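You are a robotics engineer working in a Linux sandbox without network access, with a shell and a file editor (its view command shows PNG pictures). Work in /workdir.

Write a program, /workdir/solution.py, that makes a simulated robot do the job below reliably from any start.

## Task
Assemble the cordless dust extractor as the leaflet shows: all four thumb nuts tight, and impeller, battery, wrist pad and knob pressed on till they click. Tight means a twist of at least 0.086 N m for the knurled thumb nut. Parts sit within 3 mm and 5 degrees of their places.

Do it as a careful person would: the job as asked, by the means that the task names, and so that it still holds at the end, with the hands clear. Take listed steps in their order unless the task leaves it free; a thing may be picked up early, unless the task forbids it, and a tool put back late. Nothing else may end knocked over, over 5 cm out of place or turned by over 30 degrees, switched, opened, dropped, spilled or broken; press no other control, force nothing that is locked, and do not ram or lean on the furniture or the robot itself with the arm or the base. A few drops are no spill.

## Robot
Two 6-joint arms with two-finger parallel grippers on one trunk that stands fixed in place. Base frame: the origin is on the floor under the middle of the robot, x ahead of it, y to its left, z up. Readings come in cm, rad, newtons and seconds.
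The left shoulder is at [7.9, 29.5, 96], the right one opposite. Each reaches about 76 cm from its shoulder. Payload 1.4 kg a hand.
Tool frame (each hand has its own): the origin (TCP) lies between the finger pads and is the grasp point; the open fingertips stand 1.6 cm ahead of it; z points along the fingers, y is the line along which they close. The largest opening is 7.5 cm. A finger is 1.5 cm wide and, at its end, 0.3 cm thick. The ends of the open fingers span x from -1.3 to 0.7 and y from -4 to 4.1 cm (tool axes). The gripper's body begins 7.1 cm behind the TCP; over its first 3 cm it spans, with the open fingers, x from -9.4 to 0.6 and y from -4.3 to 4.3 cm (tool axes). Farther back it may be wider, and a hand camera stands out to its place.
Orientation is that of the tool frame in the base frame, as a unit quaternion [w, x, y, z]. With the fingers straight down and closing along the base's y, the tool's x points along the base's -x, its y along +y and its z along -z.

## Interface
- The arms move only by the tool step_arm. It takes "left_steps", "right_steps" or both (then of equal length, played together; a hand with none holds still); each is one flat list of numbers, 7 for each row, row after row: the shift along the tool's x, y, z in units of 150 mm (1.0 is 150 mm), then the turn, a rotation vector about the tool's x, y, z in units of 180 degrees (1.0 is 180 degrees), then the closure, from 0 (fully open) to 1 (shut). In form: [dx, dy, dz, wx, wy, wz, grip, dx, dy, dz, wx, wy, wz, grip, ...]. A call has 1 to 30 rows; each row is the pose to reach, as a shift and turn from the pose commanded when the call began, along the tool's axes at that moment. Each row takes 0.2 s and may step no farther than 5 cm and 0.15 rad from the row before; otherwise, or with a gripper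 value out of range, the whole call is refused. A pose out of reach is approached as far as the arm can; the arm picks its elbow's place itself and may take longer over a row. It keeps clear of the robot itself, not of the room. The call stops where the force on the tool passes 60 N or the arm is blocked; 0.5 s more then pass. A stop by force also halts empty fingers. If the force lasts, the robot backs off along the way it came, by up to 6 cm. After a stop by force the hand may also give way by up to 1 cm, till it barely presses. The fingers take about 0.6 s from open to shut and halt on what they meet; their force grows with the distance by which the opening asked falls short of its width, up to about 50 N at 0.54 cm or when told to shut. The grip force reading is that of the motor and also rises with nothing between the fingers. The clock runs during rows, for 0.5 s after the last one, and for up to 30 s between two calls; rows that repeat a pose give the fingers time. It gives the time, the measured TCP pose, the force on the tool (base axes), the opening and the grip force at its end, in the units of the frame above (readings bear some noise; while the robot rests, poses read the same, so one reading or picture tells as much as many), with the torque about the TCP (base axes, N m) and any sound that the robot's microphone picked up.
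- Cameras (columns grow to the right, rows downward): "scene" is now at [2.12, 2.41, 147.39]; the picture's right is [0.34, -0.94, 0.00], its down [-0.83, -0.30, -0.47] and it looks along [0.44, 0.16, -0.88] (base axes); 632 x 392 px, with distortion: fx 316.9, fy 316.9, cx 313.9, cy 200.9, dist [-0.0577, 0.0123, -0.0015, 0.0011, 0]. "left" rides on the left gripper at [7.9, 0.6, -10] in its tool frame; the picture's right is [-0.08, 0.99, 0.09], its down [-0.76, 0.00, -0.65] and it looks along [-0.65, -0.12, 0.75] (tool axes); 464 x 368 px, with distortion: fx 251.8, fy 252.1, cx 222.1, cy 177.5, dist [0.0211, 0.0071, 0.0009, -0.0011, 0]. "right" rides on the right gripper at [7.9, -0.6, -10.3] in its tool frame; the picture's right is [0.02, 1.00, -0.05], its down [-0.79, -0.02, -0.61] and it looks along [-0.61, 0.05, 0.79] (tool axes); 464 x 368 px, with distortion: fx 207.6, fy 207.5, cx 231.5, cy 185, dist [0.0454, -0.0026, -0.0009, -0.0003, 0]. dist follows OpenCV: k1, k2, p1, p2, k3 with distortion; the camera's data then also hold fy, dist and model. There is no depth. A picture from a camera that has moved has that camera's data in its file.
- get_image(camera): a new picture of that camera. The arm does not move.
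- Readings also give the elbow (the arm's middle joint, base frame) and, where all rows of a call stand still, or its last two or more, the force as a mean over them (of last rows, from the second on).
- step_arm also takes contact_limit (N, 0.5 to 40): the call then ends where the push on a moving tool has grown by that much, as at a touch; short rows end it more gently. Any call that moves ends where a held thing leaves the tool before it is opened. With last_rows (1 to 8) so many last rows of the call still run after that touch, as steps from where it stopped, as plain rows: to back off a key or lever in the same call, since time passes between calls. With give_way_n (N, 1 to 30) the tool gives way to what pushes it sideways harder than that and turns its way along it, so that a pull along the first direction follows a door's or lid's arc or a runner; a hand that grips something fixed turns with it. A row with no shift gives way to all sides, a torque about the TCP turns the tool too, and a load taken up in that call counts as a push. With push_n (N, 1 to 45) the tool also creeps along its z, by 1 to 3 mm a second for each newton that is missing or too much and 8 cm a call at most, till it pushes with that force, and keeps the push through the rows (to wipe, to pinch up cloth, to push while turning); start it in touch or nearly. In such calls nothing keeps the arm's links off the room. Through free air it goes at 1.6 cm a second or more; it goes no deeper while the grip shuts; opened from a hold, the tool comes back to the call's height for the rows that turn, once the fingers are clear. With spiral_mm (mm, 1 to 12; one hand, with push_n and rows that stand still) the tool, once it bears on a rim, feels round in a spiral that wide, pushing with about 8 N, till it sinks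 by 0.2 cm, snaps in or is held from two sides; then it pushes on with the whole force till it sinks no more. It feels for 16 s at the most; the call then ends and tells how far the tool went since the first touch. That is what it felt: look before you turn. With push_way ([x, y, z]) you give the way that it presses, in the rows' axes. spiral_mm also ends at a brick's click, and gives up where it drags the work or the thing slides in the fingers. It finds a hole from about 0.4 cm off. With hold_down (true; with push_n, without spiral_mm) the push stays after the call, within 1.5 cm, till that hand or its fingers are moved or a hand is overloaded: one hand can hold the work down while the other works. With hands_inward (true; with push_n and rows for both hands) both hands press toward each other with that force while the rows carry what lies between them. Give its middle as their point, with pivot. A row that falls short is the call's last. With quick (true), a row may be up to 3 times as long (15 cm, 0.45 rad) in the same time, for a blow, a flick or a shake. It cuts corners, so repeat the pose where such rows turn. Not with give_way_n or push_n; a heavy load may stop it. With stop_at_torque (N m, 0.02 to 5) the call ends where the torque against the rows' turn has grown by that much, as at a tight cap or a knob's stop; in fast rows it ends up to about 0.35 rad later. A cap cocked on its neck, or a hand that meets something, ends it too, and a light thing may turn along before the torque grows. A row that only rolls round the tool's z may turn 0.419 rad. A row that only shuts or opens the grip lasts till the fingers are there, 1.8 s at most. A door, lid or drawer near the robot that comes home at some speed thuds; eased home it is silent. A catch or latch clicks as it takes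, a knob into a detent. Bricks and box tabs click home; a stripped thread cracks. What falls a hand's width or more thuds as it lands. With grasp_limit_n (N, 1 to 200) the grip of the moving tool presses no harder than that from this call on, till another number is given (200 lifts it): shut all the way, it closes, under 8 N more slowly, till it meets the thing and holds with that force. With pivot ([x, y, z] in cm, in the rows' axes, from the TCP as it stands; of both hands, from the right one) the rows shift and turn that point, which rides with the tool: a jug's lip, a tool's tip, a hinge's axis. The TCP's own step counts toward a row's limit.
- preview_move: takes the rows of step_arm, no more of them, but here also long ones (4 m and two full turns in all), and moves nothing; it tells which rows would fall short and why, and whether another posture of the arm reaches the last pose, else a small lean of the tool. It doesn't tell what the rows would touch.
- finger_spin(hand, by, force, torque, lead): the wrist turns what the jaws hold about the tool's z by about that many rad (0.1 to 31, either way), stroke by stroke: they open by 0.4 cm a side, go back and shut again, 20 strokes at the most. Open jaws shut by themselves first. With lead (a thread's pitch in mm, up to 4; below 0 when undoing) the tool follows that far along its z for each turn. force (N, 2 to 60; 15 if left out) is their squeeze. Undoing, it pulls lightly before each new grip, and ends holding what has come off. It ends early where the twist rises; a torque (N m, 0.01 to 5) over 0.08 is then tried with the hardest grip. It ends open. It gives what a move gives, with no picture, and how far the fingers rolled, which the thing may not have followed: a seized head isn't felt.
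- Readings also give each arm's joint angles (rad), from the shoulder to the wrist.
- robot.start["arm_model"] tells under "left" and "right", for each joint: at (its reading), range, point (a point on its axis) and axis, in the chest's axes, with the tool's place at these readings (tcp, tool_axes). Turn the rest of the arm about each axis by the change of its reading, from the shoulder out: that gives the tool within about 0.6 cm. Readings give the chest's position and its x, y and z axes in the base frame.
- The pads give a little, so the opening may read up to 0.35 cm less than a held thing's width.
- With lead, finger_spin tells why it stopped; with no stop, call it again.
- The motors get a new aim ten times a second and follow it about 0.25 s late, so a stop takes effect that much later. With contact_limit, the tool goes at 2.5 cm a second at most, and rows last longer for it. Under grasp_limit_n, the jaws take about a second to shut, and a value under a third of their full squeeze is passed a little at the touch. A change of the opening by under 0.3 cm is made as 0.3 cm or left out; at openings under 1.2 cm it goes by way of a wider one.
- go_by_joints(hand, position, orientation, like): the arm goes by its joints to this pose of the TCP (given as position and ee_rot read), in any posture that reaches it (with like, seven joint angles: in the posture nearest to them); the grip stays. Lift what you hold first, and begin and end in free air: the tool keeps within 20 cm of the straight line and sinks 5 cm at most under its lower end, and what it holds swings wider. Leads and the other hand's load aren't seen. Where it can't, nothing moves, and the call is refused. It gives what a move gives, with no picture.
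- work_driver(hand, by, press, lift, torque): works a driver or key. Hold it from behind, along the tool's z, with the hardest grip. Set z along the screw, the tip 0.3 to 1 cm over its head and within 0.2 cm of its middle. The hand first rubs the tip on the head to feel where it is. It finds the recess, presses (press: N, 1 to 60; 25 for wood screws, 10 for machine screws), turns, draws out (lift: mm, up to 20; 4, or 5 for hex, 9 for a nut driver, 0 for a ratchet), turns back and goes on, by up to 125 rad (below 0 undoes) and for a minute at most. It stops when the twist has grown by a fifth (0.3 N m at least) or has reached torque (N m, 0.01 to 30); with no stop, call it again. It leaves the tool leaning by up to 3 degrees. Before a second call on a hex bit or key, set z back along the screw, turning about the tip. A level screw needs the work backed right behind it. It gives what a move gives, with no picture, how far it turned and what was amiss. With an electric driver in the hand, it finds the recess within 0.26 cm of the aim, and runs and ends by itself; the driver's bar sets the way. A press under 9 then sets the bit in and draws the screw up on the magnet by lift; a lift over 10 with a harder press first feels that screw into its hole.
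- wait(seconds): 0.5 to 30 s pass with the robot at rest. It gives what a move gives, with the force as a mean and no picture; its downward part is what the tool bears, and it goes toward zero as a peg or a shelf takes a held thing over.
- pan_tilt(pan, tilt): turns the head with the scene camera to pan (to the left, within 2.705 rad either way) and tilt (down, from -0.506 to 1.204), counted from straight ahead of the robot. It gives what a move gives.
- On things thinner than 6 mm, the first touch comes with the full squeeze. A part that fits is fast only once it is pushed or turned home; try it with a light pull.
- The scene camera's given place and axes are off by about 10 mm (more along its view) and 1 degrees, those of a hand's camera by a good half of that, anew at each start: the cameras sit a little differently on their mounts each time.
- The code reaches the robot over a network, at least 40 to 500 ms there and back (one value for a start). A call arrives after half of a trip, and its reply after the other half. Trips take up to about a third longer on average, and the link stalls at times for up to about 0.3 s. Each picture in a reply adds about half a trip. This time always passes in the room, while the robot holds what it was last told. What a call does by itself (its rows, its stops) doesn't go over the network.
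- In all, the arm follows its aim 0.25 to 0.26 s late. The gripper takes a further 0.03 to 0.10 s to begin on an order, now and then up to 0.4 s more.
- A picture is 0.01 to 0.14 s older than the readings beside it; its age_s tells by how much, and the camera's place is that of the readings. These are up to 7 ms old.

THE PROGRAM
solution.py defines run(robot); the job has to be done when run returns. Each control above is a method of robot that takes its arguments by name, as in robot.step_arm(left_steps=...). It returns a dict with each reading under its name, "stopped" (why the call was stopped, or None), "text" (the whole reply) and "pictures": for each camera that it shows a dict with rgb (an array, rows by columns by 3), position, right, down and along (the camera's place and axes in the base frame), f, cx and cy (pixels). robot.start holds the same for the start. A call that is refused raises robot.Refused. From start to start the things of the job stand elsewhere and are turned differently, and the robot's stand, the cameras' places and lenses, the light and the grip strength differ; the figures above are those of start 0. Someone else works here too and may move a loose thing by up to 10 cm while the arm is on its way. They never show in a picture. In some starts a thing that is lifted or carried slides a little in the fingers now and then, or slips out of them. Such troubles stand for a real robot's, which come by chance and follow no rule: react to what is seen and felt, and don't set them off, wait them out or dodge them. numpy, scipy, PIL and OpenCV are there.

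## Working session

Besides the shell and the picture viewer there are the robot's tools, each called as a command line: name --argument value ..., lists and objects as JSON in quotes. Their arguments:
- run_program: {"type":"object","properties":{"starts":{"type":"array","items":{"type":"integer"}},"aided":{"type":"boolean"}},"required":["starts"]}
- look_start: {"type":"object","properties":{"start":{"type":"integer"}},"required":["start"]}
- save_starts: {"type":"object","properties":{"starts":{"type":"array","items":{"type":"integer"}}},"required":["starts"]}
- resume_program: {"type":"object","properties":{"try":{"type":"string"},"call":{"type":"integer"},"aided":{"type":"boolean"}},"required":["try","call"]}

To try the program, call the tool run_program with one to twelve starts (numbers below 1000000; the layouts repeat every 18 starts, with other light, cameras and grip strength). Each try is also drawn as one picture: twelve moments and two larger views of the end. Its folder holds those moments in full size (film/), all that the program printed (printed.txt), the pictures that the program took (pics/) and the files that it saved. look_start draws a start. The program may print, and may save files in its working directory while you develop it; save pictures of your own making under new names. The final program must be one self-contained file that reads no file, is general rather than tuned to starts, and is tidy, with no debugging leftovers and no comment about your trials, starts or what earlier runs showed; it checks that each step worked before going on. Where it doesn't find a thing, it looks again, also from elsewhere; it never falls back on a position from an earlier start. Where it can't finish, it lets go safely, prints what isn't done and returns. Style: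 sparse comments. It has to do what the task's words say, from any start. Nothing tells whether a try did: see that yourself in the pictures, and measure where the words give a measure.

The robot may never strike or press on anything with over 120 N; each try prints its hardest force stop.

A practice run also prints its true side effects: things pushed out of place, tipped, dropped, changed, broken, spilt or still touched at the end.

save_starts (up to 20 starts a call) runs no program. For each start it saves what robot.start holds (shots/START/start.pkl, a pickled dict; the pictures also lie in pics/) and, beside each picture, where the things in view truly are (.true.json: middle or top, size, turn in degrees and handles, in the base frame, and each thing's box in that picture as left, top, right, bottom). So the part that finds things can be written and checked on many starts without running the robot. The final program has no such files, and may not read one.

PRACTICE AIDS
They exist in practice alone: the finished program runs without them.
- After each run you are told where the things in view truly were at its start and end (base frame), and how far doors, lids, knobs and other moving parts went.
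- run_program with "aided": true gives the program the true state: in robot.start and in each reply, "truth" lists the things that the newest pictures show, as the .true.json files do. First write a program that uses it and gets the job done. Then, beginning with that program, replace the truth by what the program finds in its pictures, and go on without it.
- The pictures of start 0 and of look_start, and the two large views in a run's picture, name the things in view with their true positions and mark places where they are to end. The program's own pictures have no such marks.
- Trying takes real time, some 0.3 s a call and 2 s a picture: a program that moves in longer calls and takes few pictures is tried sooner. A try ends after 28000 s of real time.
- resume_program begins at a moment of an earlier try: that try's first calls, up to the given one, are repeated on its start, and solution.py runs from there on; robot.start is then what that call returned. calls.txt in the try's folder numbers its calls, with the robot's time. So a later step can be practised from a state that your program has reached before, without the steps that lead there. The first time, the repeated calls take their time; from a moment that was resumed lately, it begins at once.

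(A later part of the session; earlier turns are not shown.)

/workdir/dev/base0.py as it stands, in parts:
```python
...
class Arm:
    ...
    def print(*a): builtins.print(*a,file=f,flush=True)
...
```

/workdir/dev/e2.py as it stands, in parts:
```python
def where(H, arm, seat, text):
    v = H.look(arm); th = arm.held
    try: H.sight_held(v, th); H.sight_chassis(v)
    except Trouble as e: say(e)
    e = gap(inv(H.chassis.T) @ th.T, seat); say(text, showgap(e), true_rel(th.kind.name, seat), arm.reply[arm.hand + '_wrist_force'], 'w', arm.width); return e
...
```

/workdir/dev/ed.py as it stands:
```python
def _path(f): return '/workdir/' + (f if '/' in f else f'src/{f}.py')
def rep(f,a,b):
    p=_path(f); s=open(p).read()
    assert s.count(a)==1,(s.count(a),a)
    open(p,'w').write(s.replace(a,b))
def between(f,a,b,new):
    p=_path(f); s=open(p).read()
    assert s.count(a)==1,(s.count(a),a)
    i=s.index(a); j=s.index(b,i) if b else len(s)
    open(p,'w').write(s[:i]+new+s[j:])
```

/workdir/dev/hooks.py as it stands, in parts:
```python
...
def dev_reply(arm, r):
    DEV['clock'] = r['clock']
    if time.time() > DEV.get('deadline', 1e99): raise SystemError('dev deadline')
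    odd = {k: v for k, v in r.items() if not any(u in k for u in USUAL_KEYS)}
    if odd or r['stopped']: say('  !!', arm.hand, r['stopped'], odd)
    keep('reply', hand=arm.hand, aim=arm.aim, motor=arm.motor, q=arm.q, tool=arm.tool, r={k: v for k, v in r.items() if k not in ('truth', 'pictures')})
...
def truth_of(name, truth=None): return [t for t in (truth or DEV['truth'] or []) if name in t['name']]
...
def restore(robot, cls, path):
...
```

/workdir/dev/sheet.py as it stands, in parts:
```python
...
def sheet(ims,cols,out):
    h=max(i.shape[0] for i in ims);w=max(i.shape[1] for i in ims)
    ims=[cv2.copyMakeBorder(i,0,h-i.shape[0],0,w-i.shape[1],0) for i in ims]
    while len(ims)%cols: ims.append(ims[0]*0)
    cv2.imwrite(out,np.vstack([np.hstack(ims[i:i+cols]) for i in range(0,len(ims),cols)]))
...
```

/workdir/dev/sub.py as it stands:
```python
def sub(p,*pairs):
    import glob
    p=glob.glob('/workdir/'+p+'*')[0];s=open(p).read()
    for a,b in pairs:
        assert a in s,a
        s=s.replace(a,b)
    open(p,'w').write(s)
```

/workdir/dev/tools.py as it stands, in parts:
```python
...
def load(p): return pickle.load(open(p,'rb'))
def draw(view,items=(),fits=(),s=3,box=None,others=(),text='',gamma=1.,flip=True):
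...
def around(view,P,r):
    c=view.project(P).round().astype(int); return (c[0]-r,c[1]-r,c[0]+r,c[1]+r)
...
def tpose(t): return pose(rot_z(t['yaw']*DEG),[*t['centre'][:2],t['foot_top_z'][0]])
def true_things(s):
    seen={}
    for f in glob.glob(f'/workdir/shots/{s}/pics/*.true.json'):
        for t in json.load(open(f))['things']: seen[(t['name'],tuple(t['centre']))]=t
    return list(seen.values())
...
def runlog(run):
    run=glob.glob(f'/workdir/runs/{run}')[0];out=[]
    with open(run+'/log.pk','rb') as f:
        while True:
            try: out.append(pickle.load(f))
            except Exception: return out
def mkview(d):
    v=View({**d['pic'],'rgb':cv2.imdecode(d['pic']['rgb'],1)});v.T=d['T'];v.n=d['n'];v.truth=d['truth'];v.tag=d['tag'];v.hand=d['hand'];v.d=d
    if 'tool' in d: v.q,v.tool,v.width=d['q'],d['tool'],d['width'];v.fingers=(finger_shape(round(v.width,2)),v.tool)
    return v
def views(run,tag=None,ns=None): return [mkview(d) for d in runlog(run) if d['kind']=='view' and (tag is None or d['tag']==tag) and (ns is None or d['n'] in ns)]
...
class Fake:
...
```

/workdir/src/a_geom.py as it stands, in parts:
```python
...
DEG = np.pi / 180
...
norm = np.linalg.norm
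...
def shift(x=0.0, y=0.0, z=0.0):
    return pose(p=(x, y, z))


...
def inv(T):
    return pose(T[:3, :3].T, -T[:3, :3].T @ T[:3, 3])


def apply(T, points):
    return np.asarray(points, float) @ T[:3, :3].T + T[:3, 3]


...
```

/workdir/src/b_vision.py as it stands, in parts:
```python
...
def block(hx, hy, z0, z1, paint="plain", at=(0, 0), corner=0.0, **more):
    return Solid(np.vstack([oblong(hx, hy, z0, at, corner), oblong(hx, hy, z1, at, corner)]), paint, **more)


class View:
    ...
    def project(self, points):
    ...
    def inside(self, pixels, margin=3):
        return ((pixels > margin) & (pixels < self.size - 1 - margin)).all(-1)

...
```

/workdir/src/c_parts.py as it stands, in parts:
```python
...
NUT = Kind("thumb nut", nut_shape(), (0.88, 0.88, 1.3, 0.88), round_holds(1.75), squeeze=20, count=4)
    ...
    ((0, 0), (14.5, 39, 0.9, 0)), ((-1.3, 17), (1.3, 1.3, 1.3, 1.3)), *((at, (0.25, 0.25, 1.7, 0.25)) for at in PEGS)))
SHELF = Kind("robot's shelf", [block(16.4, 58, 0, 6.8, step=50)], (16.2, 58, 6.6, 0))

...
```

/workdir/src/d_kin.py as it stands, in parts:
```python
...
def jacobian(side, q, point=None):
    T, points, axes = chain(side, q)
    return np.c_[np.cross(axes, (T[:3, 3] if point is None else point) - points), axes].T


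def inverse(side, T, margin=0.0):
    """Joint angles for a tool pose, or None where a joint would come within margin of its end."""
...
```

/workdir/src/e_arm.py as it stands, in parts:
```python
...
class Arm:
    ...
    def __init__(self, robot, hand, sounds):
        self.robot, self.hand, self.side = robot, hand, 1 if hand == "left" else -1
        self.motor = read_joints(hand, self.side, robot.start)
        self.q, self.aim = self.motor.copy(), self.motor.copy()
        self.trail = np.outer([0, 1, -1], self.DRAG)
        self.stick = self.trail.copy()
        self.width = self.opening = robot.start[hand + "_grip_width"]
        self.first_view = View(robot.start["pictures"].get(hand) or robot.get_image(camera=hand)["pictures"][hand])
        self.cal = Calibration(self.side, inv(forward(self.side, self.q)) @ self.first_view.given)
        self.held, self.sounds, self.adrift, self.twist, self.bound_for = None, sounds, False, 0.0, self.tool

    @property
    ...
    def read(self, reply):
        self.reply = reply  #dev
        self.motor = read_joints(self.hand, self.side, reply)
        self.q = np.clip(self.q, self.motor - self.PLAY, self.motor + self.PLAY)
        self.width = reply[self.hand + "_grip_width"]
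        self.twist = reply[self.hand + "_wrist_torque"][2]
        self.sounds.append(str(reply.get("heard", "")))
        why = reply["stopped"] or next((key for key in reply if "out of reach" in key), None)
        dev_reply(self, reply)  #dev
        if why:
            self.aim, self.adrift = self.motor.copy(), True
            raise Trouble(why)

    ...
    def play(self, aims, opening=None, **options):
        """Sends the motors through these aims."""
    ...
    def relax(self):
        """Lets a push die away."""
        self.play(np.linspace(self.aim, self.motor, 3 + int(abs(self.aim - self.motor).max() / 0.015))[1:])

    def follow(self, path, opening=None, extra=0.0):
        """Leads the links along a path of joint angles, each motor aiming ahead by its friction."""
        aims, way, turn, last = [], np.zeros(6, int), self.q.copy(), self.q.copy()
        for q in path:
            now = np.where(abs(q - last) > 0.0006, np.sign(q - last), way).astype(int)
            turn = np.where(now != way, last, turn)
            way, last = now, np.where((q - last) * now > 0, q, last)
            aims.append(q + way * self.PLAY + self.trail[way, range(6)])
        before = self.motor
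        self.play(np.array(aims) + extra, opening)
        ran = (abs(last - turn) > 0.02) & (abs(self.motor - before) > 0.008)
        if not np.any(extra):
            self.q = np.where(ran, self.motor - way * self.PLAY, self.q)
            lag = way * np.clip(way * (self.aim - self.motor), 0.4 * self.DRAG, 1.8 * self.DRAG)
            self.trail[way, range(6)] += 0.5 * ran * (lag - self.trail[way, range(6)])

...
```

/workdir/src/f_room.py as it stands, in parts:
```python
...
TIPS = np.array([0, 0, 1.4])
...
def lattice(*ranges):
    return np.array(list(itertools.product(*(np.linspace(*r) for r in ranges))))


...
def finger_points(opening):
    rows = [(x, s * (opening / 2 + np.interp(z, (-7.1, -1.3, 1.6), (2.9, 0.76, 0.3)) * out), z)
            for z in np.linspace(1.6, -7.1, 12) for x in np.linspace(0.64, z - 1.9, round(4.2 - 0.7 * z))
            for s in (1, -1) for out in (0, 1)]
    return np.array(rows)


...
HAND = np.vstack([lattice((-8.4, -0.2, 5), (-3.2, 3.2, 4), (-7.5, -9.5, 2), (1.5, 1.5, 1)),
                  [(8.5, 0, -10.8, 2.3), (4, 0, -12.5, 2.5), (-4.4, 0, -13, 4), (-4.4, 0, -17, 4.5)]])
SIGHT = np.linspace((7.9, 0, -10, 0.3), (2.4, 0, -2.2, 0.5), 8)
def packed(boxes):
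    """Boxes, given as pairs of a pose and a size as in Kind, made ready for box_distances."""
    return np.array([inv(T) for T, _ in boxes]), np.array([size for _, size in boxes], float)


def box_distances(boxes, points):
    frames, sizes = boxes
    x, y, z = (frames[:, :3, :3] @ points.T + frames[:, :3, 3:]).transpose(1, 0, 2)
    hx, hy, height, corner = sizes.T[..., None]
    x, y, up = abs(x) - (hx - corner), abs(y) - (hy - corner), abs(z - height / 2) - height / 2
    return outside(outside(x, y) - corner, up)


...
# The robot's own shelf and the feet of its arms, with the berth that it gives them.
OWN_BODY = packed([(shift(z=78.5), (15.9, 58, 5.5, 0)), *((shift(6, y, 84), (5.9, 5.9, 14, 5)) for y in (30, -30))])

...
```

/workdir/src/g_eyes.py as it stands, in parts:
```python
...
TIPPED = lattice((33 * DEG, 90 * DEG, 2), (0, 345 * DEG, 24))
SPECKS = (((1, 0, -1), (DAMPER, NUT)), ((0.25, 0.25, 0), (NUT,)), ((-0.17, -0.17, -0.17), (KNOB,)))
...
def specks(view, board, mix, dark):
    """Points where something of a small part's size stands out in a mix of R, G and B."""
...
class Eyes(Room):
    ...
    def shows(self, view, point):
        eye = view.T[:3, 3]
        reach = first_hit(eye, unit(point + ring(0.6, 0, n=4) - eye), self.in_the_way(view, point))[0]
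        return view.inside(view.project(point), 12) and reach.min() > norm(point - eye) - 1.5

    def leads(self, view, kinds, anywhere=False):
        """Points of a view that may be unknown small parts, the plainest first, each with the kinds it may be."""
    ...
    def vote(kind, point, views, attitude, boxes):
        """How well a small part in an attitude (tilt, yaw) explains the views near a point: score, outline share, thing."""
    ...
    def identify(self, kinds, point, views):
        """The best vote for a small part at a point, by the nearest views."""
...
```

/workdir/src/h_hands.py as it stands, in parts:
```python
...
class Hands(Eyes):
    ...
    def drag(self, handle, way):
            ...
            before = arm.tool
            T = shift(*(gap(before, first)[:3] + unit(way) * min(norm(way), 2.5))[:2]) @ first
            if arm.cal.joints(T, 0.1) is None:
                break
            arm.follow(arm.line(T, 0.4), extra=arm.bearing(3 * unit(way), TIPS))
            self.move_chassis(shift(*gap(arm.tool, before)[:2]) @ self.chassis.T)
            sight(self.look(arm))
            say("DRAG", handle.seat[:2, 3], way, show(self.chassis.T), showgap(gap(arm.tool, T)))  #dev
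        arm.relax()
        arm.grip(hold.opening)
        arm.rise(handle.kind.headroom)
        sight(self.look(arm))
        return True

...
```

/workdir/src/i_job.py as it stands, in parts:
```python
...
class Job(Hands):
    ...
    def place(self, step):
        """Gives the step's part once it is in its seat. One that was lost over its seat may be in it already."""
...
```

View /workdir/v/a.png

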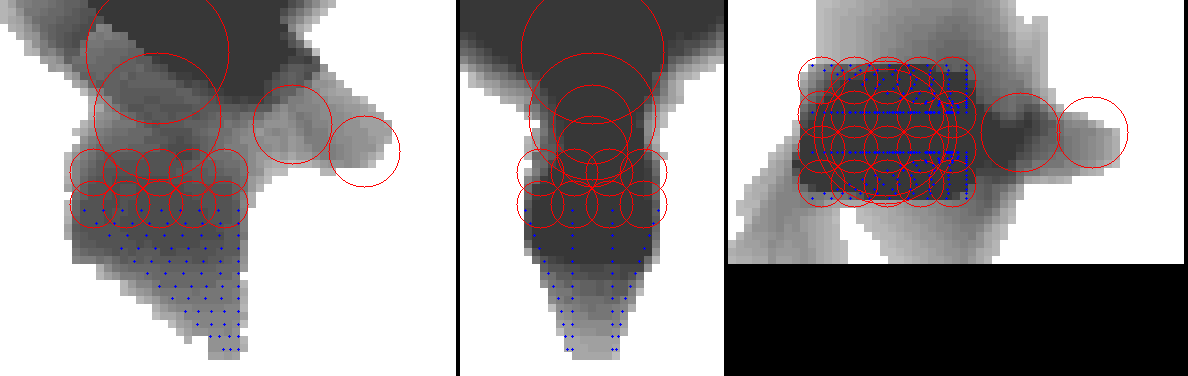

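```bash
cd /workdir && cat > /tmp/p7.py <<'EOF'
exec(open('/workdir/dev/tools.py').read())
from scipy.optimize import least_squares
B1,_=load('/tmp/probe.pkl');B2,_=load('/tmp/probe2.pkl')
B1=[b for b in B1 if abs(b[1][1,3])<38]
Ts=np.array([b[1] for b in B1+B2]); side=np.array([b[0] for b in B1+B2]); n1=len(B1)
def dist(body,P,Ts=Ts):
    W=(Ts[:,:3,:3]@P.T+Ts[:,:3,3:]).transpose(0,2,1).reshape(-1,3)
    return box_distances(body,W).min(0).reshape(len(Ts),-1).min(1)
body=packed([(shift(z=78.9),(16.2,44,6.7,0)),*((shift(6,y,84),(5.9,5.9,14,5)) for y in (30,-30))])
df=np.r_[dist(body,finger_points(7.5),Ts[:n1]),dist(body,finger_points(2.5),Ts[n1:])]
db=dist(body,HAND[:40,:3])-1.5
def groups(x): return np.c_[df,db+x[0],dist(body,lattice((x[1],x[1],1),(-x[2],x[2],3),(x[3],x[3],1)))-1.,dist(body,np.array([[x[4],0,x[5]]]))-x[6],dist(body,np.array([[x[7],0,x[8]]]))-x[9]]
x0=np.array([.5,-8.5,2,-5,8.3,-11.5,2,4,-12.5,2.8])
def res(x):
    d=groups(x).min(1); return np.r_[np.where(d>0,d*2.5,d*.6),(x-x0)*.3]
r=least_squares(res,x0,loss='soft_l1',f_scale=1,diff_step=1e-3,max_nfev=40); print(r.x); G=groups(r.x); w=G.argmin(1)
for k in range(5): 
    if (w==k).any(): print(k,(w==k).sum(),np.percentile(G[w==k,k],[0,1,10,50,90,99,100]))
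d=G.min(1)
for i in np.argsort(-d)[:28]:
    T=Ts[i]; q=inverse(side[i],T); print(i<n1,side[i],G[i].round(1),T[:3,3].round(0),(T[:3,:3].T@[-1,0,0]).round(1),q.round(1))
EOF
python3 /tmp/p7.py | sed 's/  */ /g'
```

```text
[ 0.33 -9.3 2.97 -4.72 7.63 -12. 2.78 4.64 -12.92 2.25]
0 2237 [-2. -0.77 -0.42 -0.06 0.22 0.66 2.97]
1 436 [-1.68 -1.44 -0.93 -0.41 0.06 0.91 3.15]
2 245 [-1.8 -1.19 -0.95 -0.53 0.04 0.67 1.09]
3 577 [-2.93 -1.95 -1.14 -0.4 0.12 0.59 3.27]
True 1 [ 3.6 4.4 12.2 3.3 4.7] [16. 26. 91.] [ 1. -0. 0.1] [ 0.3 -0.3 2.4 1.2 1.6 0.3]
False -1 [6.1 3.2 7.8 9.4 7.8] [ 32. -16. 76.] [-0.4 0.7 -0.6] [ 1. 0.6 2.4 -0. 2.3 -1.3]
True -1 [3. 5.2 8.6 3.7 5. ] [ 15. -33. 90.] [ 0.9 -0.4 0.3] [-0.4 -0.1 2.3 1.2 1.6 0. ]
True 1 [3.5 2.8 7.1 4.6 4.1] [29. 5. 78.] [-0.1 -0.8 -0.6] [ 1.2 0.8 1.9 0.5 2.4 -0.6]
True 1 [2.8 5.7 9.2 3. 4.7] [16. 27. 90.] [ 0.9 -0.4 0.3] [ 0.4 -0.1 2.4 1.2 1.6 -0.1]
False -1 [5.3 2.7 7.2 6.6 5.6] [ 30. -19. 78.] [-0.2 0.7 -0.6] [ 1. 0.6 2.5 -0. 2.4 -1. ]
True 1 [ 3.7 4.9 13.4 1.9 4. ] [19. 30. 91.] [ 0.9 0.4 -0. ] [-0.1 -0.4 2.4 1.1 1.6 0.3]
False -1 [ 3.7 1.4 5. 12.6 10. ] [32. 10. 77.] [-0.8 0.2 -0.6] [ 1.3 1. 1.5 0.6 2.2 -1.7]
True -1 [1.4 3.8 7.8 2.5 3.8] [ 15. -24. 89.] [ 0.9 -0.3 0.3] [-0. -0.1 2.4 1.1 1.2 0.2]
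True 1 [1.3 4.8 5.9 2.1 4. ] [16. 33. 88.] [0.7 0.7 0.3] [-0.5 -0. 2.4 1.1 1.5 0.2]
False 1 [1.1 1.2 2.2 2.9 4.7] [23. 30. 83.] [-0.2 -0.9 -0.5] [-0.2 -0.8 3. 0.6 1.1 -1.8]
True -1 [ 1.1 1.9 1.1 15.7 14.4] [27. -3. 80.] [-0.7 0.7 0.1] [ 1.1 0.8 1.6 1.1 1.6 -1.3]
True -1 [1.3 4.2 6.7 1.1 3.2] [ 15. -36. 89.] [ 0.6 -0.8 0.3] [-0.5 -0.2 2.4 1.1 1.7 0.4]
True -1 [ 1. 2.5 1. 13.8 12.9] [24. 3. 76.] [-0.6 0.7 0.4] [ 1. 0.7 1.8 0.7 1.1 -1.3]
False 1 [3.6 1. 5.6 9.3 7.6] [29. 21. 75.] [-0.5 -0.7 -0.4] [ 1. 0.6 2.5 0.2 2.2 -1.3]
True 1 [ 1. 2.5 1.3 13.2 12.9] [22. 32. 81.] [-0.4 -0.8 0.4] [ 0.4 0.5 2.3 1. 1.9 -1.3]
True -1 [ 0.9 2.4 1.6 13. 12.5] [ 26. -28. 80.] [-0.5 0.8 0. ] [ 0.3 -0. 2.6 0.5 1.6 -1.9]
True 1 [ 0.9 2.3 1.4 12.7 12.2] [26. -6. 80.] [-0.6 -0.8 0. ] [ 1.1 0.8 1.5 0.8 1.5 -1. ]
True 1 [ 0.9 2.5 1.8 12.1 12. ] [26. -2. 82.] [-0.4 -0.9 -0.1] [ 1.1 0.7 1.5 1. 1.7 -0.8]
False 1 [ 3.8 6.5 12.3 0.8 3.6] [20. 36. 90.] [ 0.8 0.7 -0.1] [-0.4 -0.4 2.4 1. 1.6 0.3]
True -1 [ 0.8 2.3 0.9 13.3 12.7] [ 26. -22. 80.] [-0.6 0.8 0. ] [ 0.6 0. 2.6 0.5 1.5 -1.7]
True 1 [ 0.8 1.9 0.9 15.3 14. ] [27. 18. 79.] [-0.8 -0.6 0.1] [ 0.7 0.2 2.5 0.5 1.5 -1.8]
True 1 [ 0.8 1.9 0.8 15.1 13.9] [27. -5. 79.] [-0.8 -0.6 0. ] [ 1.1 0.7 1.6 0.8 1.5 -1.3]
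True -1 [ 0.8 2.4 0.9 13.1 12.5] [26. 7. 79.] [-0.6 0.8 0.1] [ 1.1 0.7 1.6 0.8 1.4 -1.1]
True -1 [ 0.8 2.7 1.7 10.4 10.1] [24. 3. 77.] [-0.4 0.9 0.2] [ 1. 0.6 2. 0.3 1.2 -1. ]
False 1 [ 7.9 8.8 15.5 0.8 3.3] [25. 35. 88.] [ 0.8 0.5 -0.3] [-0.3 -0.4 2.5 0.6 1.6 0.3]
True -1 [ 0.8 1.7 1.5 15.8 14.3] [ 27. -20. 83.] [-0.6 0.8 0. ] [ 0.9 0.6 2.1 1.1 2. -1.2]
True 1 [ 0.8 2.7 2. 10.3 10.6] [25. -6. 80.] [-0.3 -0.9 0. ] [ 1.2 0.8 1.5 0.9 1.6 -0.7]
```

```bash
cd /workdir && W=210 dev/lg 029_start63 495 560 'PICK|travel|!!|TROUBLE|line_up' | head -20; dev/sm 029 58 67 68 70 | cut -c1-1500
```

```text
 508.3 !! right None {'right hand out of reach, approached as far as the arm can': "row 29 (row 29: the arm would meet the robot's body; short by 0.6 cm and 0.017 rad)"}
 508.3 TROUBLE right hand out of reach, approached as far as the arm can
 511.4 !! right None {'right hand out of reach, approached as far as the arm can': "row 1 (row 1: the arm would meet the robot's body; short by 2.0 cm and 0.017 rad)"}
 511.4 TROUBLE right hand out of reach, approached as far as the arm can
 514.4 !! right None {'right hand out of reach, approached as far as the arm can': "row 1 (row 1: the arm would meet the robot's body; short by 2.3 cm and 0.017 rad)"}
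 514.4 TROUBLE right hand out of reach, approached as far as the arm can
 517.4 !! right None {'right hand out of reach, approached as far as the arm can': "row 1 (row 1: the arm would meet the robot's body; short by 2.1 cm and 0.017 rad)"}
 517.4 TROUBLE right hand out of reach, approached as far as the arm can
58 (4) |0@84 seek L0 [156damper not where was] seek L15.|1@214 L20.|2@279 L20 [309damper not where was] seek L25 [361damper not where was] seek R20 [424 fingers misseddamper] L25 [470damper not where was] FAILED
67 (13) |0@92 L10.|1@171 L10.|2@215 L15.|3@275 L25 > L14.|4@373 L10.|5@418 L10.|6@458 seek L10.|7@587 seek L15.|8@716 seek L15.|9@841 seek [1081 no thumb nut to be seen] seek [1327 no thumb nut to be seen] seek [1575 no thumb nut to be seen] seek [1824 no thumb nut to be seen] FAILED
68 (14) |0@91 L25dd L15.|1@178 L20.|2@222 L20.|3@265 L25 [272 left hand out of reach, approached as far ] L25 [334damper not where was] seek L30 [376damper needs another hold] L5 > R25.|4@488 L25.|5@545 L20.|6@602 L20.|7@655 R25.|8@716 R30.|9@755 su L5 > seek su L40 [828 thumb nut not where was] seek su L40 [875 thumb nut not where was] seek su L40 [915 thumb nut not where was] seek su L40 [960 thumb nut not where was] FAILED
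70 (16) |0@77 L25dddd R20.|1@161 L15..|2@215 L20.|3@255 L15dd L10 [282damper not where was] seek L20 [306damper needs another hold] L0 [343damper not where was] seek L20 [379 fingers misseddamper] FAILED
```

```bash
cd /workdir && python3 - <<'EOF'
exec(open('/workdir/dev/ed.py').read())
rep('f_room',"""    rows = [(x, s * (opening / 2 + np.interp(z, (-7.1, -1.3, 1.6), (2.9, 0.76, 0.3)) * out), z)
            for z in np.linspace(1.6, -7.1, 12) for x in np.linspace(0.64, z - 1.9, round(4.2 - 0.7 * z))
            for s in (1, -1) for out in (0, 1)]
    return np.array(rows)""","""    heights, points = (-7.1, -5.5, -1.3, 1.6), []
    for z in np.linspace(1.6, -7.1, 12):
        back, thickness = np.interp(z, heights, (-9.2, -9.2, -3.2, -0.3)), np.interp(z, heights, (2.8, 2.45, 0.76, 0.3))
        points += [(x, s * (opening / 2 + y), z) for x in np.linspace(0.64, back, round(4.2 - 0.7 * z))
                   for s in (1, -1) for y in (0, thickness)]
    return np.array(points)""")
rep('f_room',"[(8.5, 0, -10.8, 2.3), (4, 0, -12.5, 2.5)","[(8, 0, -11.6, 2.7), (4, 0, -12.5, 2.5)")
rep('f_room',"(shift(z=78.5), (15.9, 58, 5.5, 0))","(shift(z=78.9), (16.4, 45, 6.8, 0))")
rep('c_parts',"[block(16.4, 58, 0, 6.8, step=50)], (16.2, 58, 6.6, 0)","[block(16.4, 58, 0, 6.8, step=50)], (16.2, 58, 6.6, 0)")
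rep('e_arm',"""        self.held, self.sounds, self.adrift, self.twist, self.bound_for = None, sounds, False, 0.0, self.tool
""","""        self.held, self.sounds, self.twist, self.bound_for = None, sounds, 0.0, self.tool
        self.adrift = self.hemmed_in = False
""")
rep('e_arm',"""        dev_reply(self, reply)  #dev
""","""        self.hemmed_in = "robot's body" in reply["text"]
        dev_reply(self, reply)  #dev
""")
rep('e_arm',"""    def follow(self, path""","""    def back_off(self):
        \"\"\"Draws away from the robot's own body.\"\"\"
        self.play([self.aim + np.linalg.lstsq(self.jacobian(TIPS), [2, 0, 1, 0, 0, 0], rcond=None)[0]])

    def follow(self, path""")
rep('i_job',"""            arm.relax()
            if arm.held and (self.clicked""","""            if arm.hemmed_in:
                arm.back_off()
            arm.relax()
            if arm.held and (self.clicked""")
EOF
W=170 dev/lg 029_start58 84 480 'PICK|loose|small|SEEK|TROUBLE|gripped|dipped' | grep -v "^ *2[0-7]" | head -50; dev/track 029_start58 damper 0 480
```

```text
 84.3 small nut 0.76 1.0 (21.50 -33.94 74.46 | 0 0 y0.2) True
 84.3 small damper 0.67 1.0 (38.12 40.74 73.56 | 0 0 y0.1) True
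 84.3 small damper 0.66 1.0 (20.29 18.25 73.56 | 0 0.0 y0.2) True
 84.3 small damper 0.64 0.99 (20.49 13.71 73.56 | 0 0 y0.1) True
 84.3 small knob 0.6 0.96 (19.41 -17.69 73.56 | 0 -0.1 y-0.1) True
 84.3 small nut 0.55 0.9 (28.52 -27.72 74.46 | 0 0 y-0.0) True
 84.3 small nut 0.45 0.82 (20.94 -37.10 74.46 | 0 0.0 y-0.0) True
 84.3 small nut 0.44 0.89 (23.35 -9.77 74.46 | 0 0 y-0.3) True
 84.3 small nut 0.27 0.77 (37.92 40.64 74.86 | 0 0.0 y55.5) False
 84.3 SEEK damper None
 146.6 small damper 0.66 1.0 (41.69 39.47 74.46 | 0 0 y-0.0) True
 146.6 PICK damper left (38.12 40.74 73.56 | 0 0 y0.1) pitch 0.02 0.0
 156.8 loose 32 damper (0.31, 22, '[7.9 -11.0 -5.7 | 0 0 -0.0]')
 156.8 TROUBLE the damper is not where it was
 164.2 SEEK damper [38.12 40.74 75.06]
 174.1 small damper 0.64 0.97 (41.34 46.14 73.56 | 0 0 y0.0) True
 174.1 PICK damper left (41.34 46.14 73.56 | 0 0 y0.0) pitch 15.02 0.0
 182.2 loose 36 damper (0.97, 74, '[0 -0.5 -0.1 | 0 0 0.0]')
 187.1 loose 37 damper (0.96, 73, '[0 -0.5 0 | 0 0 0.0]')
 189.1 dipped [0.1 -0.3 -0.4 | 0 -0.4 -0.3]
 191.2 gripped 0.94 12.9 [-0.1 0.7 0.5 | 0.2 0 0.1]
 309.7 loose 50 damper None
 309.7 TROUBLE the damper is not where it was
 317.5 SEEK damper [20.29 18.25 75.06]
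 328.7 small damper 0.69 1.0 (20.30 18.11 73.56 | 0 0.0 y0.1) True
 328.7 PICK damper left (20.30 18.11 73.56 | 0 0.0 y0.1) pitch 25.04 2.1
 353.0 loose 54 damper (0.75, 48, '[0.2 0.5 0 | 0 0 0.0]')
 361.5 loose 55 damper None
 361.5 TROUBLE the damper is not where it was
 369.4 SEEK damper [20.32 18.16 75.06]
 380.7 small damper 0.7 1.0 (20.26 18.15 73.56 | 0 0.0 y0.1) True
 380.7 PICK damper right (20.26 18.15 73.56 | 0 0.0 y0.1) pitch 20.01 3.0
 415.1 loose 59 damper (1.0, 72, '[1.3 1.1 0.3 | 0 0 0.0]')
 420.0 loose 60 damper (0.85, 44, '[0.1 0.5 -0.1 | 0 0 0.0]')
 421.9 dipped [0.9 1.9 4.8 | 0.6 -0.4 0.1]
 424.0 gripped 0 44.2 [-0.9 0.5 0.8 | 0.2 0.3 0.0]
 424.0 TROUBLE the fingers missed the damper
 433.8 PICK damper left (20.49 13.71 73.56 | 0 0 y0.1) pitch 25.04 2.1
 466.7 loose 62 damper (0.9, 53, '[0.0 -0.4 0.2 | 0 0 -0.0]')
 470.1 loose 63 damper None
 470.1 TROUBLE the damper is not where it was
6 0  [40.6, 39.7, 74.8] y -140.0 t 0
6 0  [37.0, 41.1, 73.9] y 75.0 t 0
6 0  [19.3, 18.6, 73.9] y 134.0 t 0
6 0  [19.5, 14.1, 73.9] y 136.0 t 0
157 32 pick damper [40.2, 46.4, 73.9] y 72.0 t 0
214 41 put damper [35.0, 1.6, 76.7] y -8.0 t 0
279 49 put damper [27.9, 1.7, 76.7] y -39.0 t 0
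434 61 pick damper [19.3, 18.9, 73.9] y 135.0 t 0
```

```bash
cd /workdir && dev/multi 029 58:50,54,55,60,62,63 size=400 cols=3; dev/lg 029_start58 279 470 'travel|line_up' | head -30
```

```text
 279.2 travel left (20.57 18.53 78.20 | -13.8 -13.9 y45.2) short 0 ends 1.29 1.4
 314.2 travel left (25.91 47.94 97.65 | 4.7 3.2 y34.4) short 0 ends 1.09 11.79
 320.0 travel left (23.73 18.98 86.46 | -20.4 7.4 y42.8) short 0 ends 11.94 4.0
 324.7 travel left (23.07 19.01 86.46 | -28.5 -2.8 y5.6) short 0 ends 4.68 4.28
 328.7 travel left (20.38 18.08 78.03 | -23.4 6.2 y-14.8) short 0 ends 4.42 1.93
 353.0 line_up [30.0 -17.9 0 | -5.4 -8.6 -0.2] height 2.55 elbow 2.24
 365.9 travel left (25.91 47.94 97.65 | 4.7 3.2 y34.4) short 0 ends 1.85 11.79
 372.0 travel left (23.76 18.88 86.46 | -20.4 7.5 y42.6) short 0 ends 11.64 4.07
 376.8 travel left (23.10 18.91 86.46 | -28.5 -2.7 y5.4) short 0 ends 4.63 4.32
 380.7 travel left (25.91 47.94 97.65 | 4.7 3.2 y34.4) short 0 ends 4.54 11.79
 408.3 travel right (20.54 17.87 78.20 | -13.9 13.8 y-44.6) short 0.33 ends 12.33 1.4
 415.1 line_up [5.1 10.3 0 | 3.0 -1.3 0.3] height 2.62 elbow 1.33
 420.0 line_up [0 -0.2 0 | -0.1 0.2 -0.1] height 0.9 elbow 1.33
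 428.1 travel right (25.91 -47.94 97.65 | 4.7 -3.2 y-34.4) short 0 ends 2.13 12.22
 462.2 travel left (20.58 13.71 78.03 | -24.3 0 y0.0) short 0 ends 11.59 1.23
 466.7 line_up [25.3 -17.1 0 | -5.2 -7.2 -0.4] height 2.6 elbow 2.2
```

View /workdir/v/a.png

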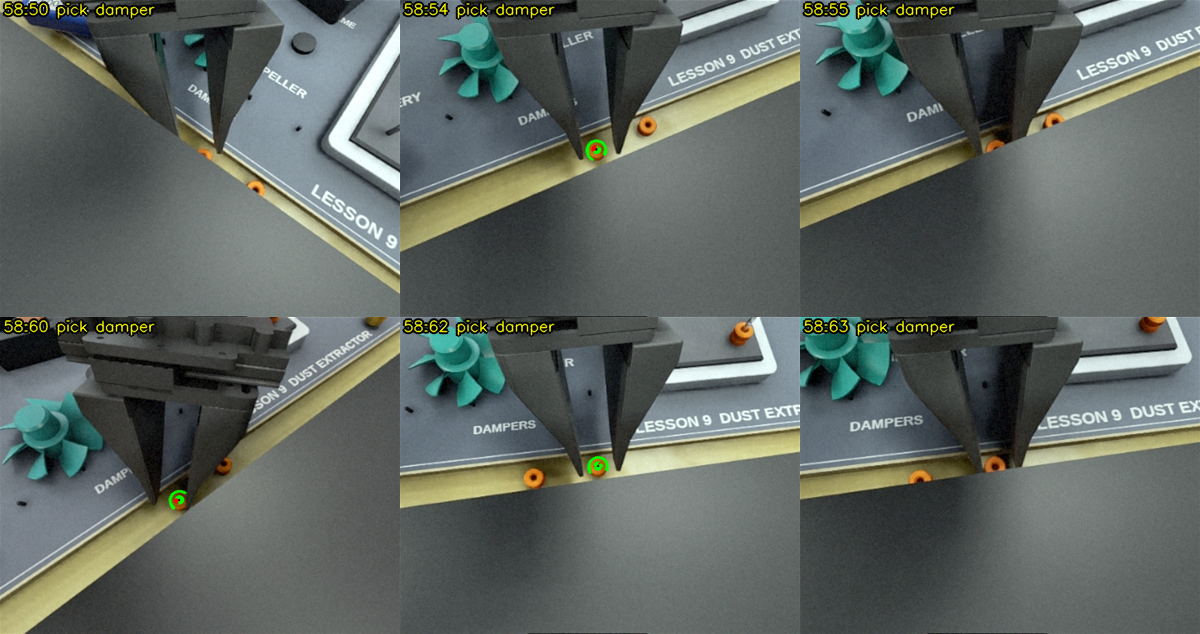

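```bash
cd /workdir && W=170 dev/lg 029_start68 265 400 'PICK|loose|small|SEEK|TROUBLE|gripped|dipped|STAND' ; W=170 dev/lg 029_start68 755 880 'PICK|loose|small|SEEK|TROUBLE|gripped|dipped|STAND|SET' ; dev/track 029_start68 nut 0 960
```

```text
 265.0 PICK damper left (30.34 26.82 74.08 | 0 0 y0.1) pitch 25.02 0.0
 271.0 loose 51 damper (0.82, 62, '[0.9 -1.4 2.3 | 0 0.0 -0.0]')
 272.6 TROUBLE left hand out of reach, approached as far as the arm can
 281.3 PICK damper left (30.71 26.62 74.08 | 0 0 y0.1) pitch 25.03 0.0
 288.6 loose 53 damper (0.75, 57, '[-1.6 2.7 0.2 | 0 0 0.0]')
 303.4 loose 54 damper (0.74, 56, '[-0.4 -1.5 1.3 | 0 0.0 0.0]')
 319.7 loose 55 damper (0.76, 58, '[-1.5 0.1 0.6 | 0 0 -0.0]')
 334.6 loose 56 damper (0.53, 40, '[-0.7 0 1.4 | 0 0 0.0]')
 334.6 TROUBLE the damper is not where it was
 343.0 SEEK damper [30.67 26.85 75.58]
 354.6 small damper 0.51 0.92 (30.31 26.84 74.08 | 0 0 y-0.1) True
 354.6 PICK damper left (30.31 26.84 74.08 | 0 0 y-0.1) pitch 30.02 1
 361.6 loose 60 damper (0.68, 52, '[-1.5 -1.7 1.4 | 0 0 0.0]')
 376.3 loose 61 damper (0.57, 38, '[1.4 1.0 2.0 | 0 0 0.0]')
 376.3 TROUBLE the damper needs another hold
 385.6 PICK damper left (30.77 26.35 74.08 | 0 0 y-0.1) pitch 5.01 2.1
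 755.3 STAND UP 28.1 90.08 [0.49 5. 0. 5. ]
 755.3 PICK nut left (30.14 13.47 74.96 | -57.3 -0.5 y-179.5) pitch 5.0 1
 772.9 loose 112 nut (0.92, 103, '[1.2 0.5 1.0 | 0 0 0.6]')
 776.9 loose 113 nut (0.74, 82, '[-0.2 -0.4 0.1 | 0 0 1.7]')
 779.2 dipped [1.3 -0.1 1.4 | -0.1 -0.3 -1.7]
 781.4 gripped 1.72 16.1 [0.2 -0.1 -0.1 | 0 -0.1 0.0]
 783.0 SET DOWN nut (40.30 11.52 75.86 | -57.3 -1.7 y-178.5)
 792.8 SEEK nut [39.3 11.69 75.58]
 800.8 small nut 0.34 0.89 (40.12 11.78 75.86 | -57.3 -0.1 y-179.9) True
 800.8 small nut 0.16 0.7 (39.79 26.43 77.78 | 4.6 57.1 y85.4) True
 800.8 STAND UP 8.31 90.05 [ 0.11 40. 240. -35. ]
 800.8 PICK nut left (40.12 11.78 75.86 | -57.3 -0.1 y-179.9) pitch 40.0 1
 815.8 loose 116 nut (0.57, 58, '[-1.4 0 1.4 | 0 0.0 -0.5]')
 828.8 loose 117 nut (0.49, 46, '[-6.8 -0.4 3.0 | 0 0 1.1]')
 828.8 TROUBLE the nut is not where it was
 837.6 SEEK nut [39.64 11.8 75.58]
 849.7 small nut 0.28 0.84 (40.09 11.77 75.86 | -57.3 0.1 y179.9) True
 849.7 STAND UP 13.31 90.06 [359.93 40. 240. -35. ]
 849.7 PICK nut left (40.09 11.77 75.86 | -57.3 0.1 y179.9) pitch 40.0 1
 863.8 loose 121 nut (0.58, 59, '[-0.7 -0.1 1.1 | 0 0.0 0.5]')
 871.5 loose 122 nut (0.55, 51, '[-6.7 -0.4 3.5 | 0 0 0.8]')
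 875.7 loose 123 nut (0.45, 42, '[-9.0 -0.7 2.4 | 0 0 -0.5]')
 875.7 TROUBLE the nut is not where it was
7 0  [32.2, -12.3, 75.2] y -51.0 t 0
7 0  [29.9, 13.8, 74.5] y 91.0 t 90
7 0  [33.1, -28.9, 75.2] y -67.0 t 0
7 0  [43.8, -19.5, 75.2] y 139.0 t 0
796 114 seek thumb nut [39.7, 12.1, 75.4] y 90.0 t 90
```

```bash
cd /workdir && dev/multi 029 68:53,54,56,61,116,117,121,122 size=300 cols=4 r=50; dev/lg 029_start68 285 380 'line_up' | head -30
```

```text
 288.6 line_up [22.1 -0.6 0 | -1.1 -6.2 0.3] height 2.09 elbow 2.59
 303.4 line_up [8.0 -1.7 0 | -0.1 -1.2 0.2] height 0.61 elbow 2.62
 319.7 line_up [6.6 -1.6 0 | -0.5 -1.4 0.3] height 0.66 elbow 2.61
 361.6 line_up [23.2 -3.4 0 | -0.2 -6.3 0.2] height 2.24 elbow 2.61
```

View /workdir/v/a.png

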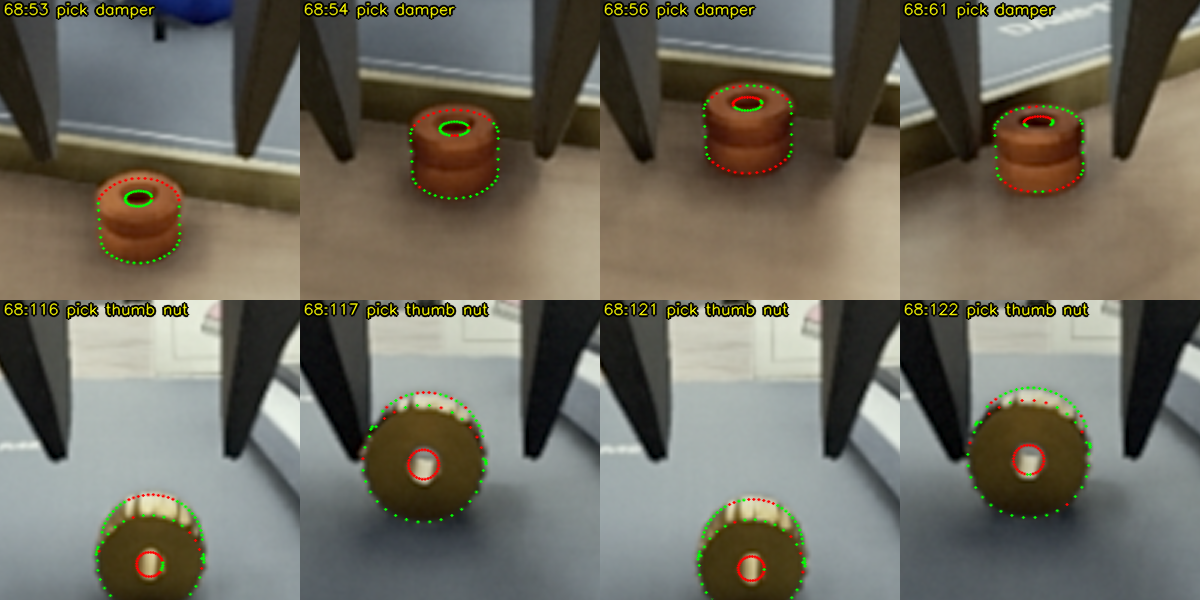

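```bash
cd /workdir && cat > /tmp/h1.py <<'EOF'
exec(open('/workdir/dev/tools.py').read())
for s in range(17):
    T=true_things(s); print(s,'board?',[ (t['name'][-6:],t['centre'],t['tilt']) for t in T if t['tilt']>8 or t['centre'][0]<22 and t['centre'][2]<77],len(T))
L=runlog('029_start67'); ims=[]; ns=[]
V=[d for d in L if d['kind']=='view']
cp=load('runs/029_start67/cp_s00.pkl'); C=[v['T'] for n,v in cp['things'] if n=='chassis'][0]; W=C@inv(tpose(truth_of('chassis',V[0]['truth'])[0])); p=apply(W,[17.5,6.7,cp['board'][2,3]+.85-W[2,3]]); print(p,apply(inv(cp['board']),p))
for d in V:
    if any(norm(np.subtract(t['centre'][:2],(17.5,6.7)))<1 for t in d['truth'] or []):
        ns.append((d['n'],d['hand'][0],round(norm(d['T'][:3,3]-p))))
        if len(ims)<10 and d['hand']!='scene': v=mkview(d); ims.append(draw(v,s=3,box=around(v,p,40),text=f"{d['n']} {d['tag']}",gamma=.7))
print(ns[:30]); sheet(ims,5,'v/a.png')
EOF
python3 /tmp/h1.py
```

```text
0 board? [('mb nut', [34.4, -2.1, 75.0], 90), ('st pad', [35.0, -22.4, 76.4], 10)] 16
1 board? [] 16
2 board? [] 16
3 board? [] 16
4 board? [('damper', [19.3, 18.6, 73.9], 0), ('damper', [19.5, 14.1, 73.9], 0), ('mb nut', [20.5, -36.7, 74.9], 0), ('mb nut', [20.9, -33.4, 74.9], 0)] 16
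5 board? [] 16
6 board? [] 16
7 board? [] 16
8 board? [('st pad', [24.2, -35.2, 77.0], 12)] 16
9 board? [('mb nut', [22.4, 5.3, 75.0], 90)] 16
10 board? [] 16
11 board? [] 16
12 board? [] 16
13 board? [('damper', [20.1, 40.7, 75.0], 0), ('damper', [20.6, 11.8, 75.0], 0), ('damper', [18.7, 30.6, 75.0], 0), ('y pack', [35.8, 54.1, 75.1], 12)] 16
14 board? [('mb nut', [29.9, 13.8, 74.5], 90)] 16
15 board? [] 16
16 board? [('mb nut', [35.3, -23.4, 75.3], 90)] 16
[19.62  7.51 71.87] [-16.21  -4.34   0.85]
[(0, 's', 77), (3, 'r', 19), (4, 'r', 21), (5, 'r', 32), (6, 'r', 29), (7, 'r', 24), (8, 'r', 31), (10, 'l', 26), (11, 'l', 31), (12, 'l', 36), (13, 'l', 25), (16, 'l', 29), (17, 'l', 27), (26, 'l', 18), (27, 'l', 16), (35, 'l', 26), (36, 'l', 25), (37, 'l', 25), (39, 'l', 25), (72, 'r', 32), (73, 'r', 41), (74, 'l', 15), (75, 'l', 13), (76, 'l', 23), (77, 'l', 22), (78, 'l', 21), (79, 'l', 32), (80, 's', 77), (81, 'l', 42), (82, 'l', 28)]
```

View /workdir/v/a.png

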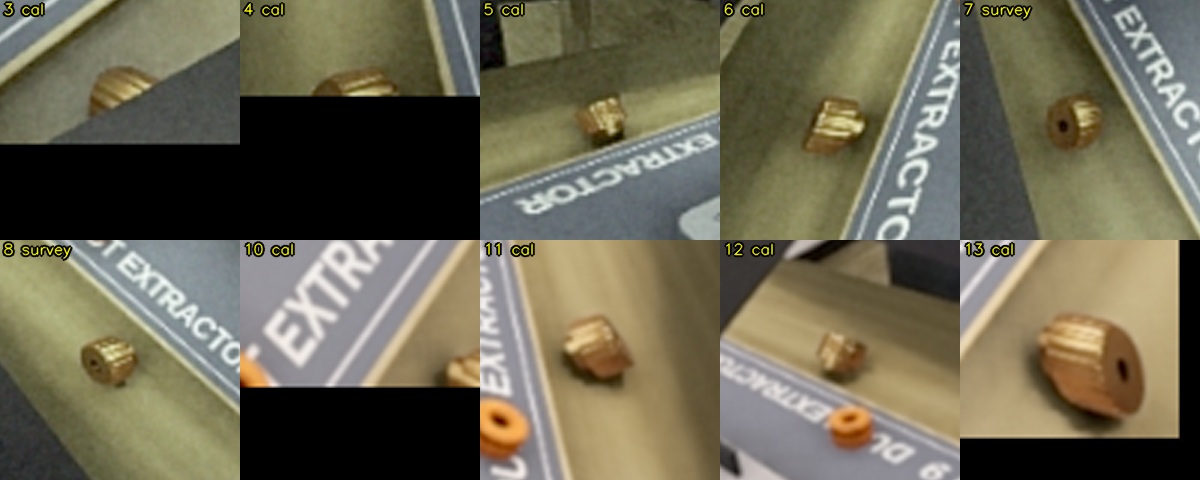

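```bash
cd /workdir && cat dev/ev_small.py && cat > /tmp/h2.py <<'EOF'
exec(open('/workdir/dev/tools.py').read())
H=restore(Fake(),Job,'029_start67/cp_s00'); V=views('029_start67',ns=range(20)); p=np.array([19.62,7.51,H.board.T[2,3]+.85])
print(H.board.T[2,3],H.level)
for v in V:
    if v.hand!='scene': H.arms[v.hand=='right'].place(v)
    if not v.inside(v.project(p),10): continue
    o=[]
    for mix,suits in SPECKS[:2]:
        s=[(round(float(a),2),round(float(norm(b[:2]-p[:2])),1)) for a,b in specks(v,H.board.T,mix,False) if norm(b[:2]-p[:2])<2.5]; o.append(s)
    ld=[q for q,_ in H.leads(v,[NUT]) if norm(q-p)<2.5]
    boxes=packed(H.boxes()); vs=[H.vote(NUT,p,[v],at,boxes)[:2] for at in TIPPED]; k=max(range(48),key=lambda k:vs[k][0])
    print(v.n,H.shows(v,p),o,len(ld),'up',np.round(H.vote(NUT,p,[v],(0,0),boxes)[:2],2),'tip',np.round(vs[k],2),TIPPED[k]/DEG)
    for q in ld: r=H.identify([NUT],q,V[1:]); print('    ',q,r[:2])
EOF
python3 /tmp/h2.py
```

```text
exec(open('/workdir/dev/tools.py').read())
_say=say
def say(*a):
    if a[0]=='board': _say(*a)
for run in sys.argv[1:]:
    H,V,tr=surveyed(run); DEV['cand']=[]; t0=time.time()
    hv=[v for v in V if v.hand!='scene']
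    H.find_small(hv,[DAMPER,NUT,KNOB])
    tr=[t for t in tr if t[0].small]; used=set(); out=[]
    for sc,sh,T,k,vac in DEV['cand']:
        if not vac: continue
        c=middle_of(k,T); d=[norm((t[1]-c)[:2]) for t in tr]; i=int(np.argmin(d))
        acc=any(t.T is T for t in H.things)
        if d[i]<1.5: used.add(i); out.append('%s%s %.2f/%.2f'%('' if tr[i][0] is k else 'WRONG ',k.name[-3:],sc,sh)+(' dz%.1f'%(c-tr[i][1])[2] if abs((c-tr[i][1])[2])>.35 else '')+(' tilt%d/%d'%(tilt_of(T)/DEG,tr[i][2]) if tilt_of(T)>.2 or tr[i][2]>10 else '')+('' if acc else ' REJ'))
        else: out.append('false %s %.2f/%.2f'%(k.name[-3:],sc,sh)+(' ACC %s'%apply(inv(H.board.T),c)[:2].round(0) if acc else ''))
    print(run,'%.0fs'%(time.time()-t0),'; '.join(out),'MISSED',[(t[0].name,apply(inv(H.board.T),t[1])[:2].round(0)) for i,t in enumerate(tr) if i not in used])
71.02191401979437 71.92191401979437
0 False [[], []] 0 up [0.01 0.33] tip [0.04 0.49] [ 33. 255.]
5 True [[(0.32, 1.0)], []] 1 up [0.08 0.55] tip [0.13 0.69] [ 90. 240.]
     [19.69  7.25 71.62] (np.float64(0.15927637524451102), np.float64(0.7220824264302524))
6 True [[(0.32, 0.7)], []] 1 up [0.09 0.58] tip [0.13 0.77] [ 33. 300.]
     [19.43  7.11 71.62] (np.float64(0.17303905334517475), np.float64(0.7481974748279097))
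7 True [[(0.41, 0.5)], []] 1 up [0.1  0.59] tip [0.21 0.86] [ 33. 195.]
     [19.32  7.31 71.62] (np.float64(0.16070563440965266), np.float64(0.718356015696752))
8 True [[(0.39, 0.5)], []] 1 up [0.12 0.62] tip [0.18 0.79] [ 33. 195.]
     [19.21  7.49 71.62] (np.float64(0.16085163978895295), np.float64(0.71995253886374))
11 True [[(0.42, 0.9)], []] 1 up [0.05 0.42] tip [0.08 0.61] [ 33. 165.]
     [19.46  7.71 71.62] (np.float64(0.16347418262952823), np.float64(0.7280281715064323))
12 True [[(0.41, 0.9)], []] 1 up [0.09 0.58] tip [0.1  0.68] [33. 15.]
     [19.23  7.54 71.62] (np.float64(0.16547369659707792), np.float64(0.7289469066919324))
13 True [[(0.45, 0.7)], []] 1 up [0.05 0.43] tip [0.19 0.77] [ 90. 225.]
     [19.22  7.61 71.62] (np.float64(0.16769800883092148), np.float64(0.7307780786041657))
17 True [[(0.61, 0.4)], []] 1 up [0.1  0.54] tip [0.19 0.76] [ 90. 225.]
     [19.27  7.5  71.62] (np.float64(0.16999304331076115), np.float64(0.7368014634318983))
```

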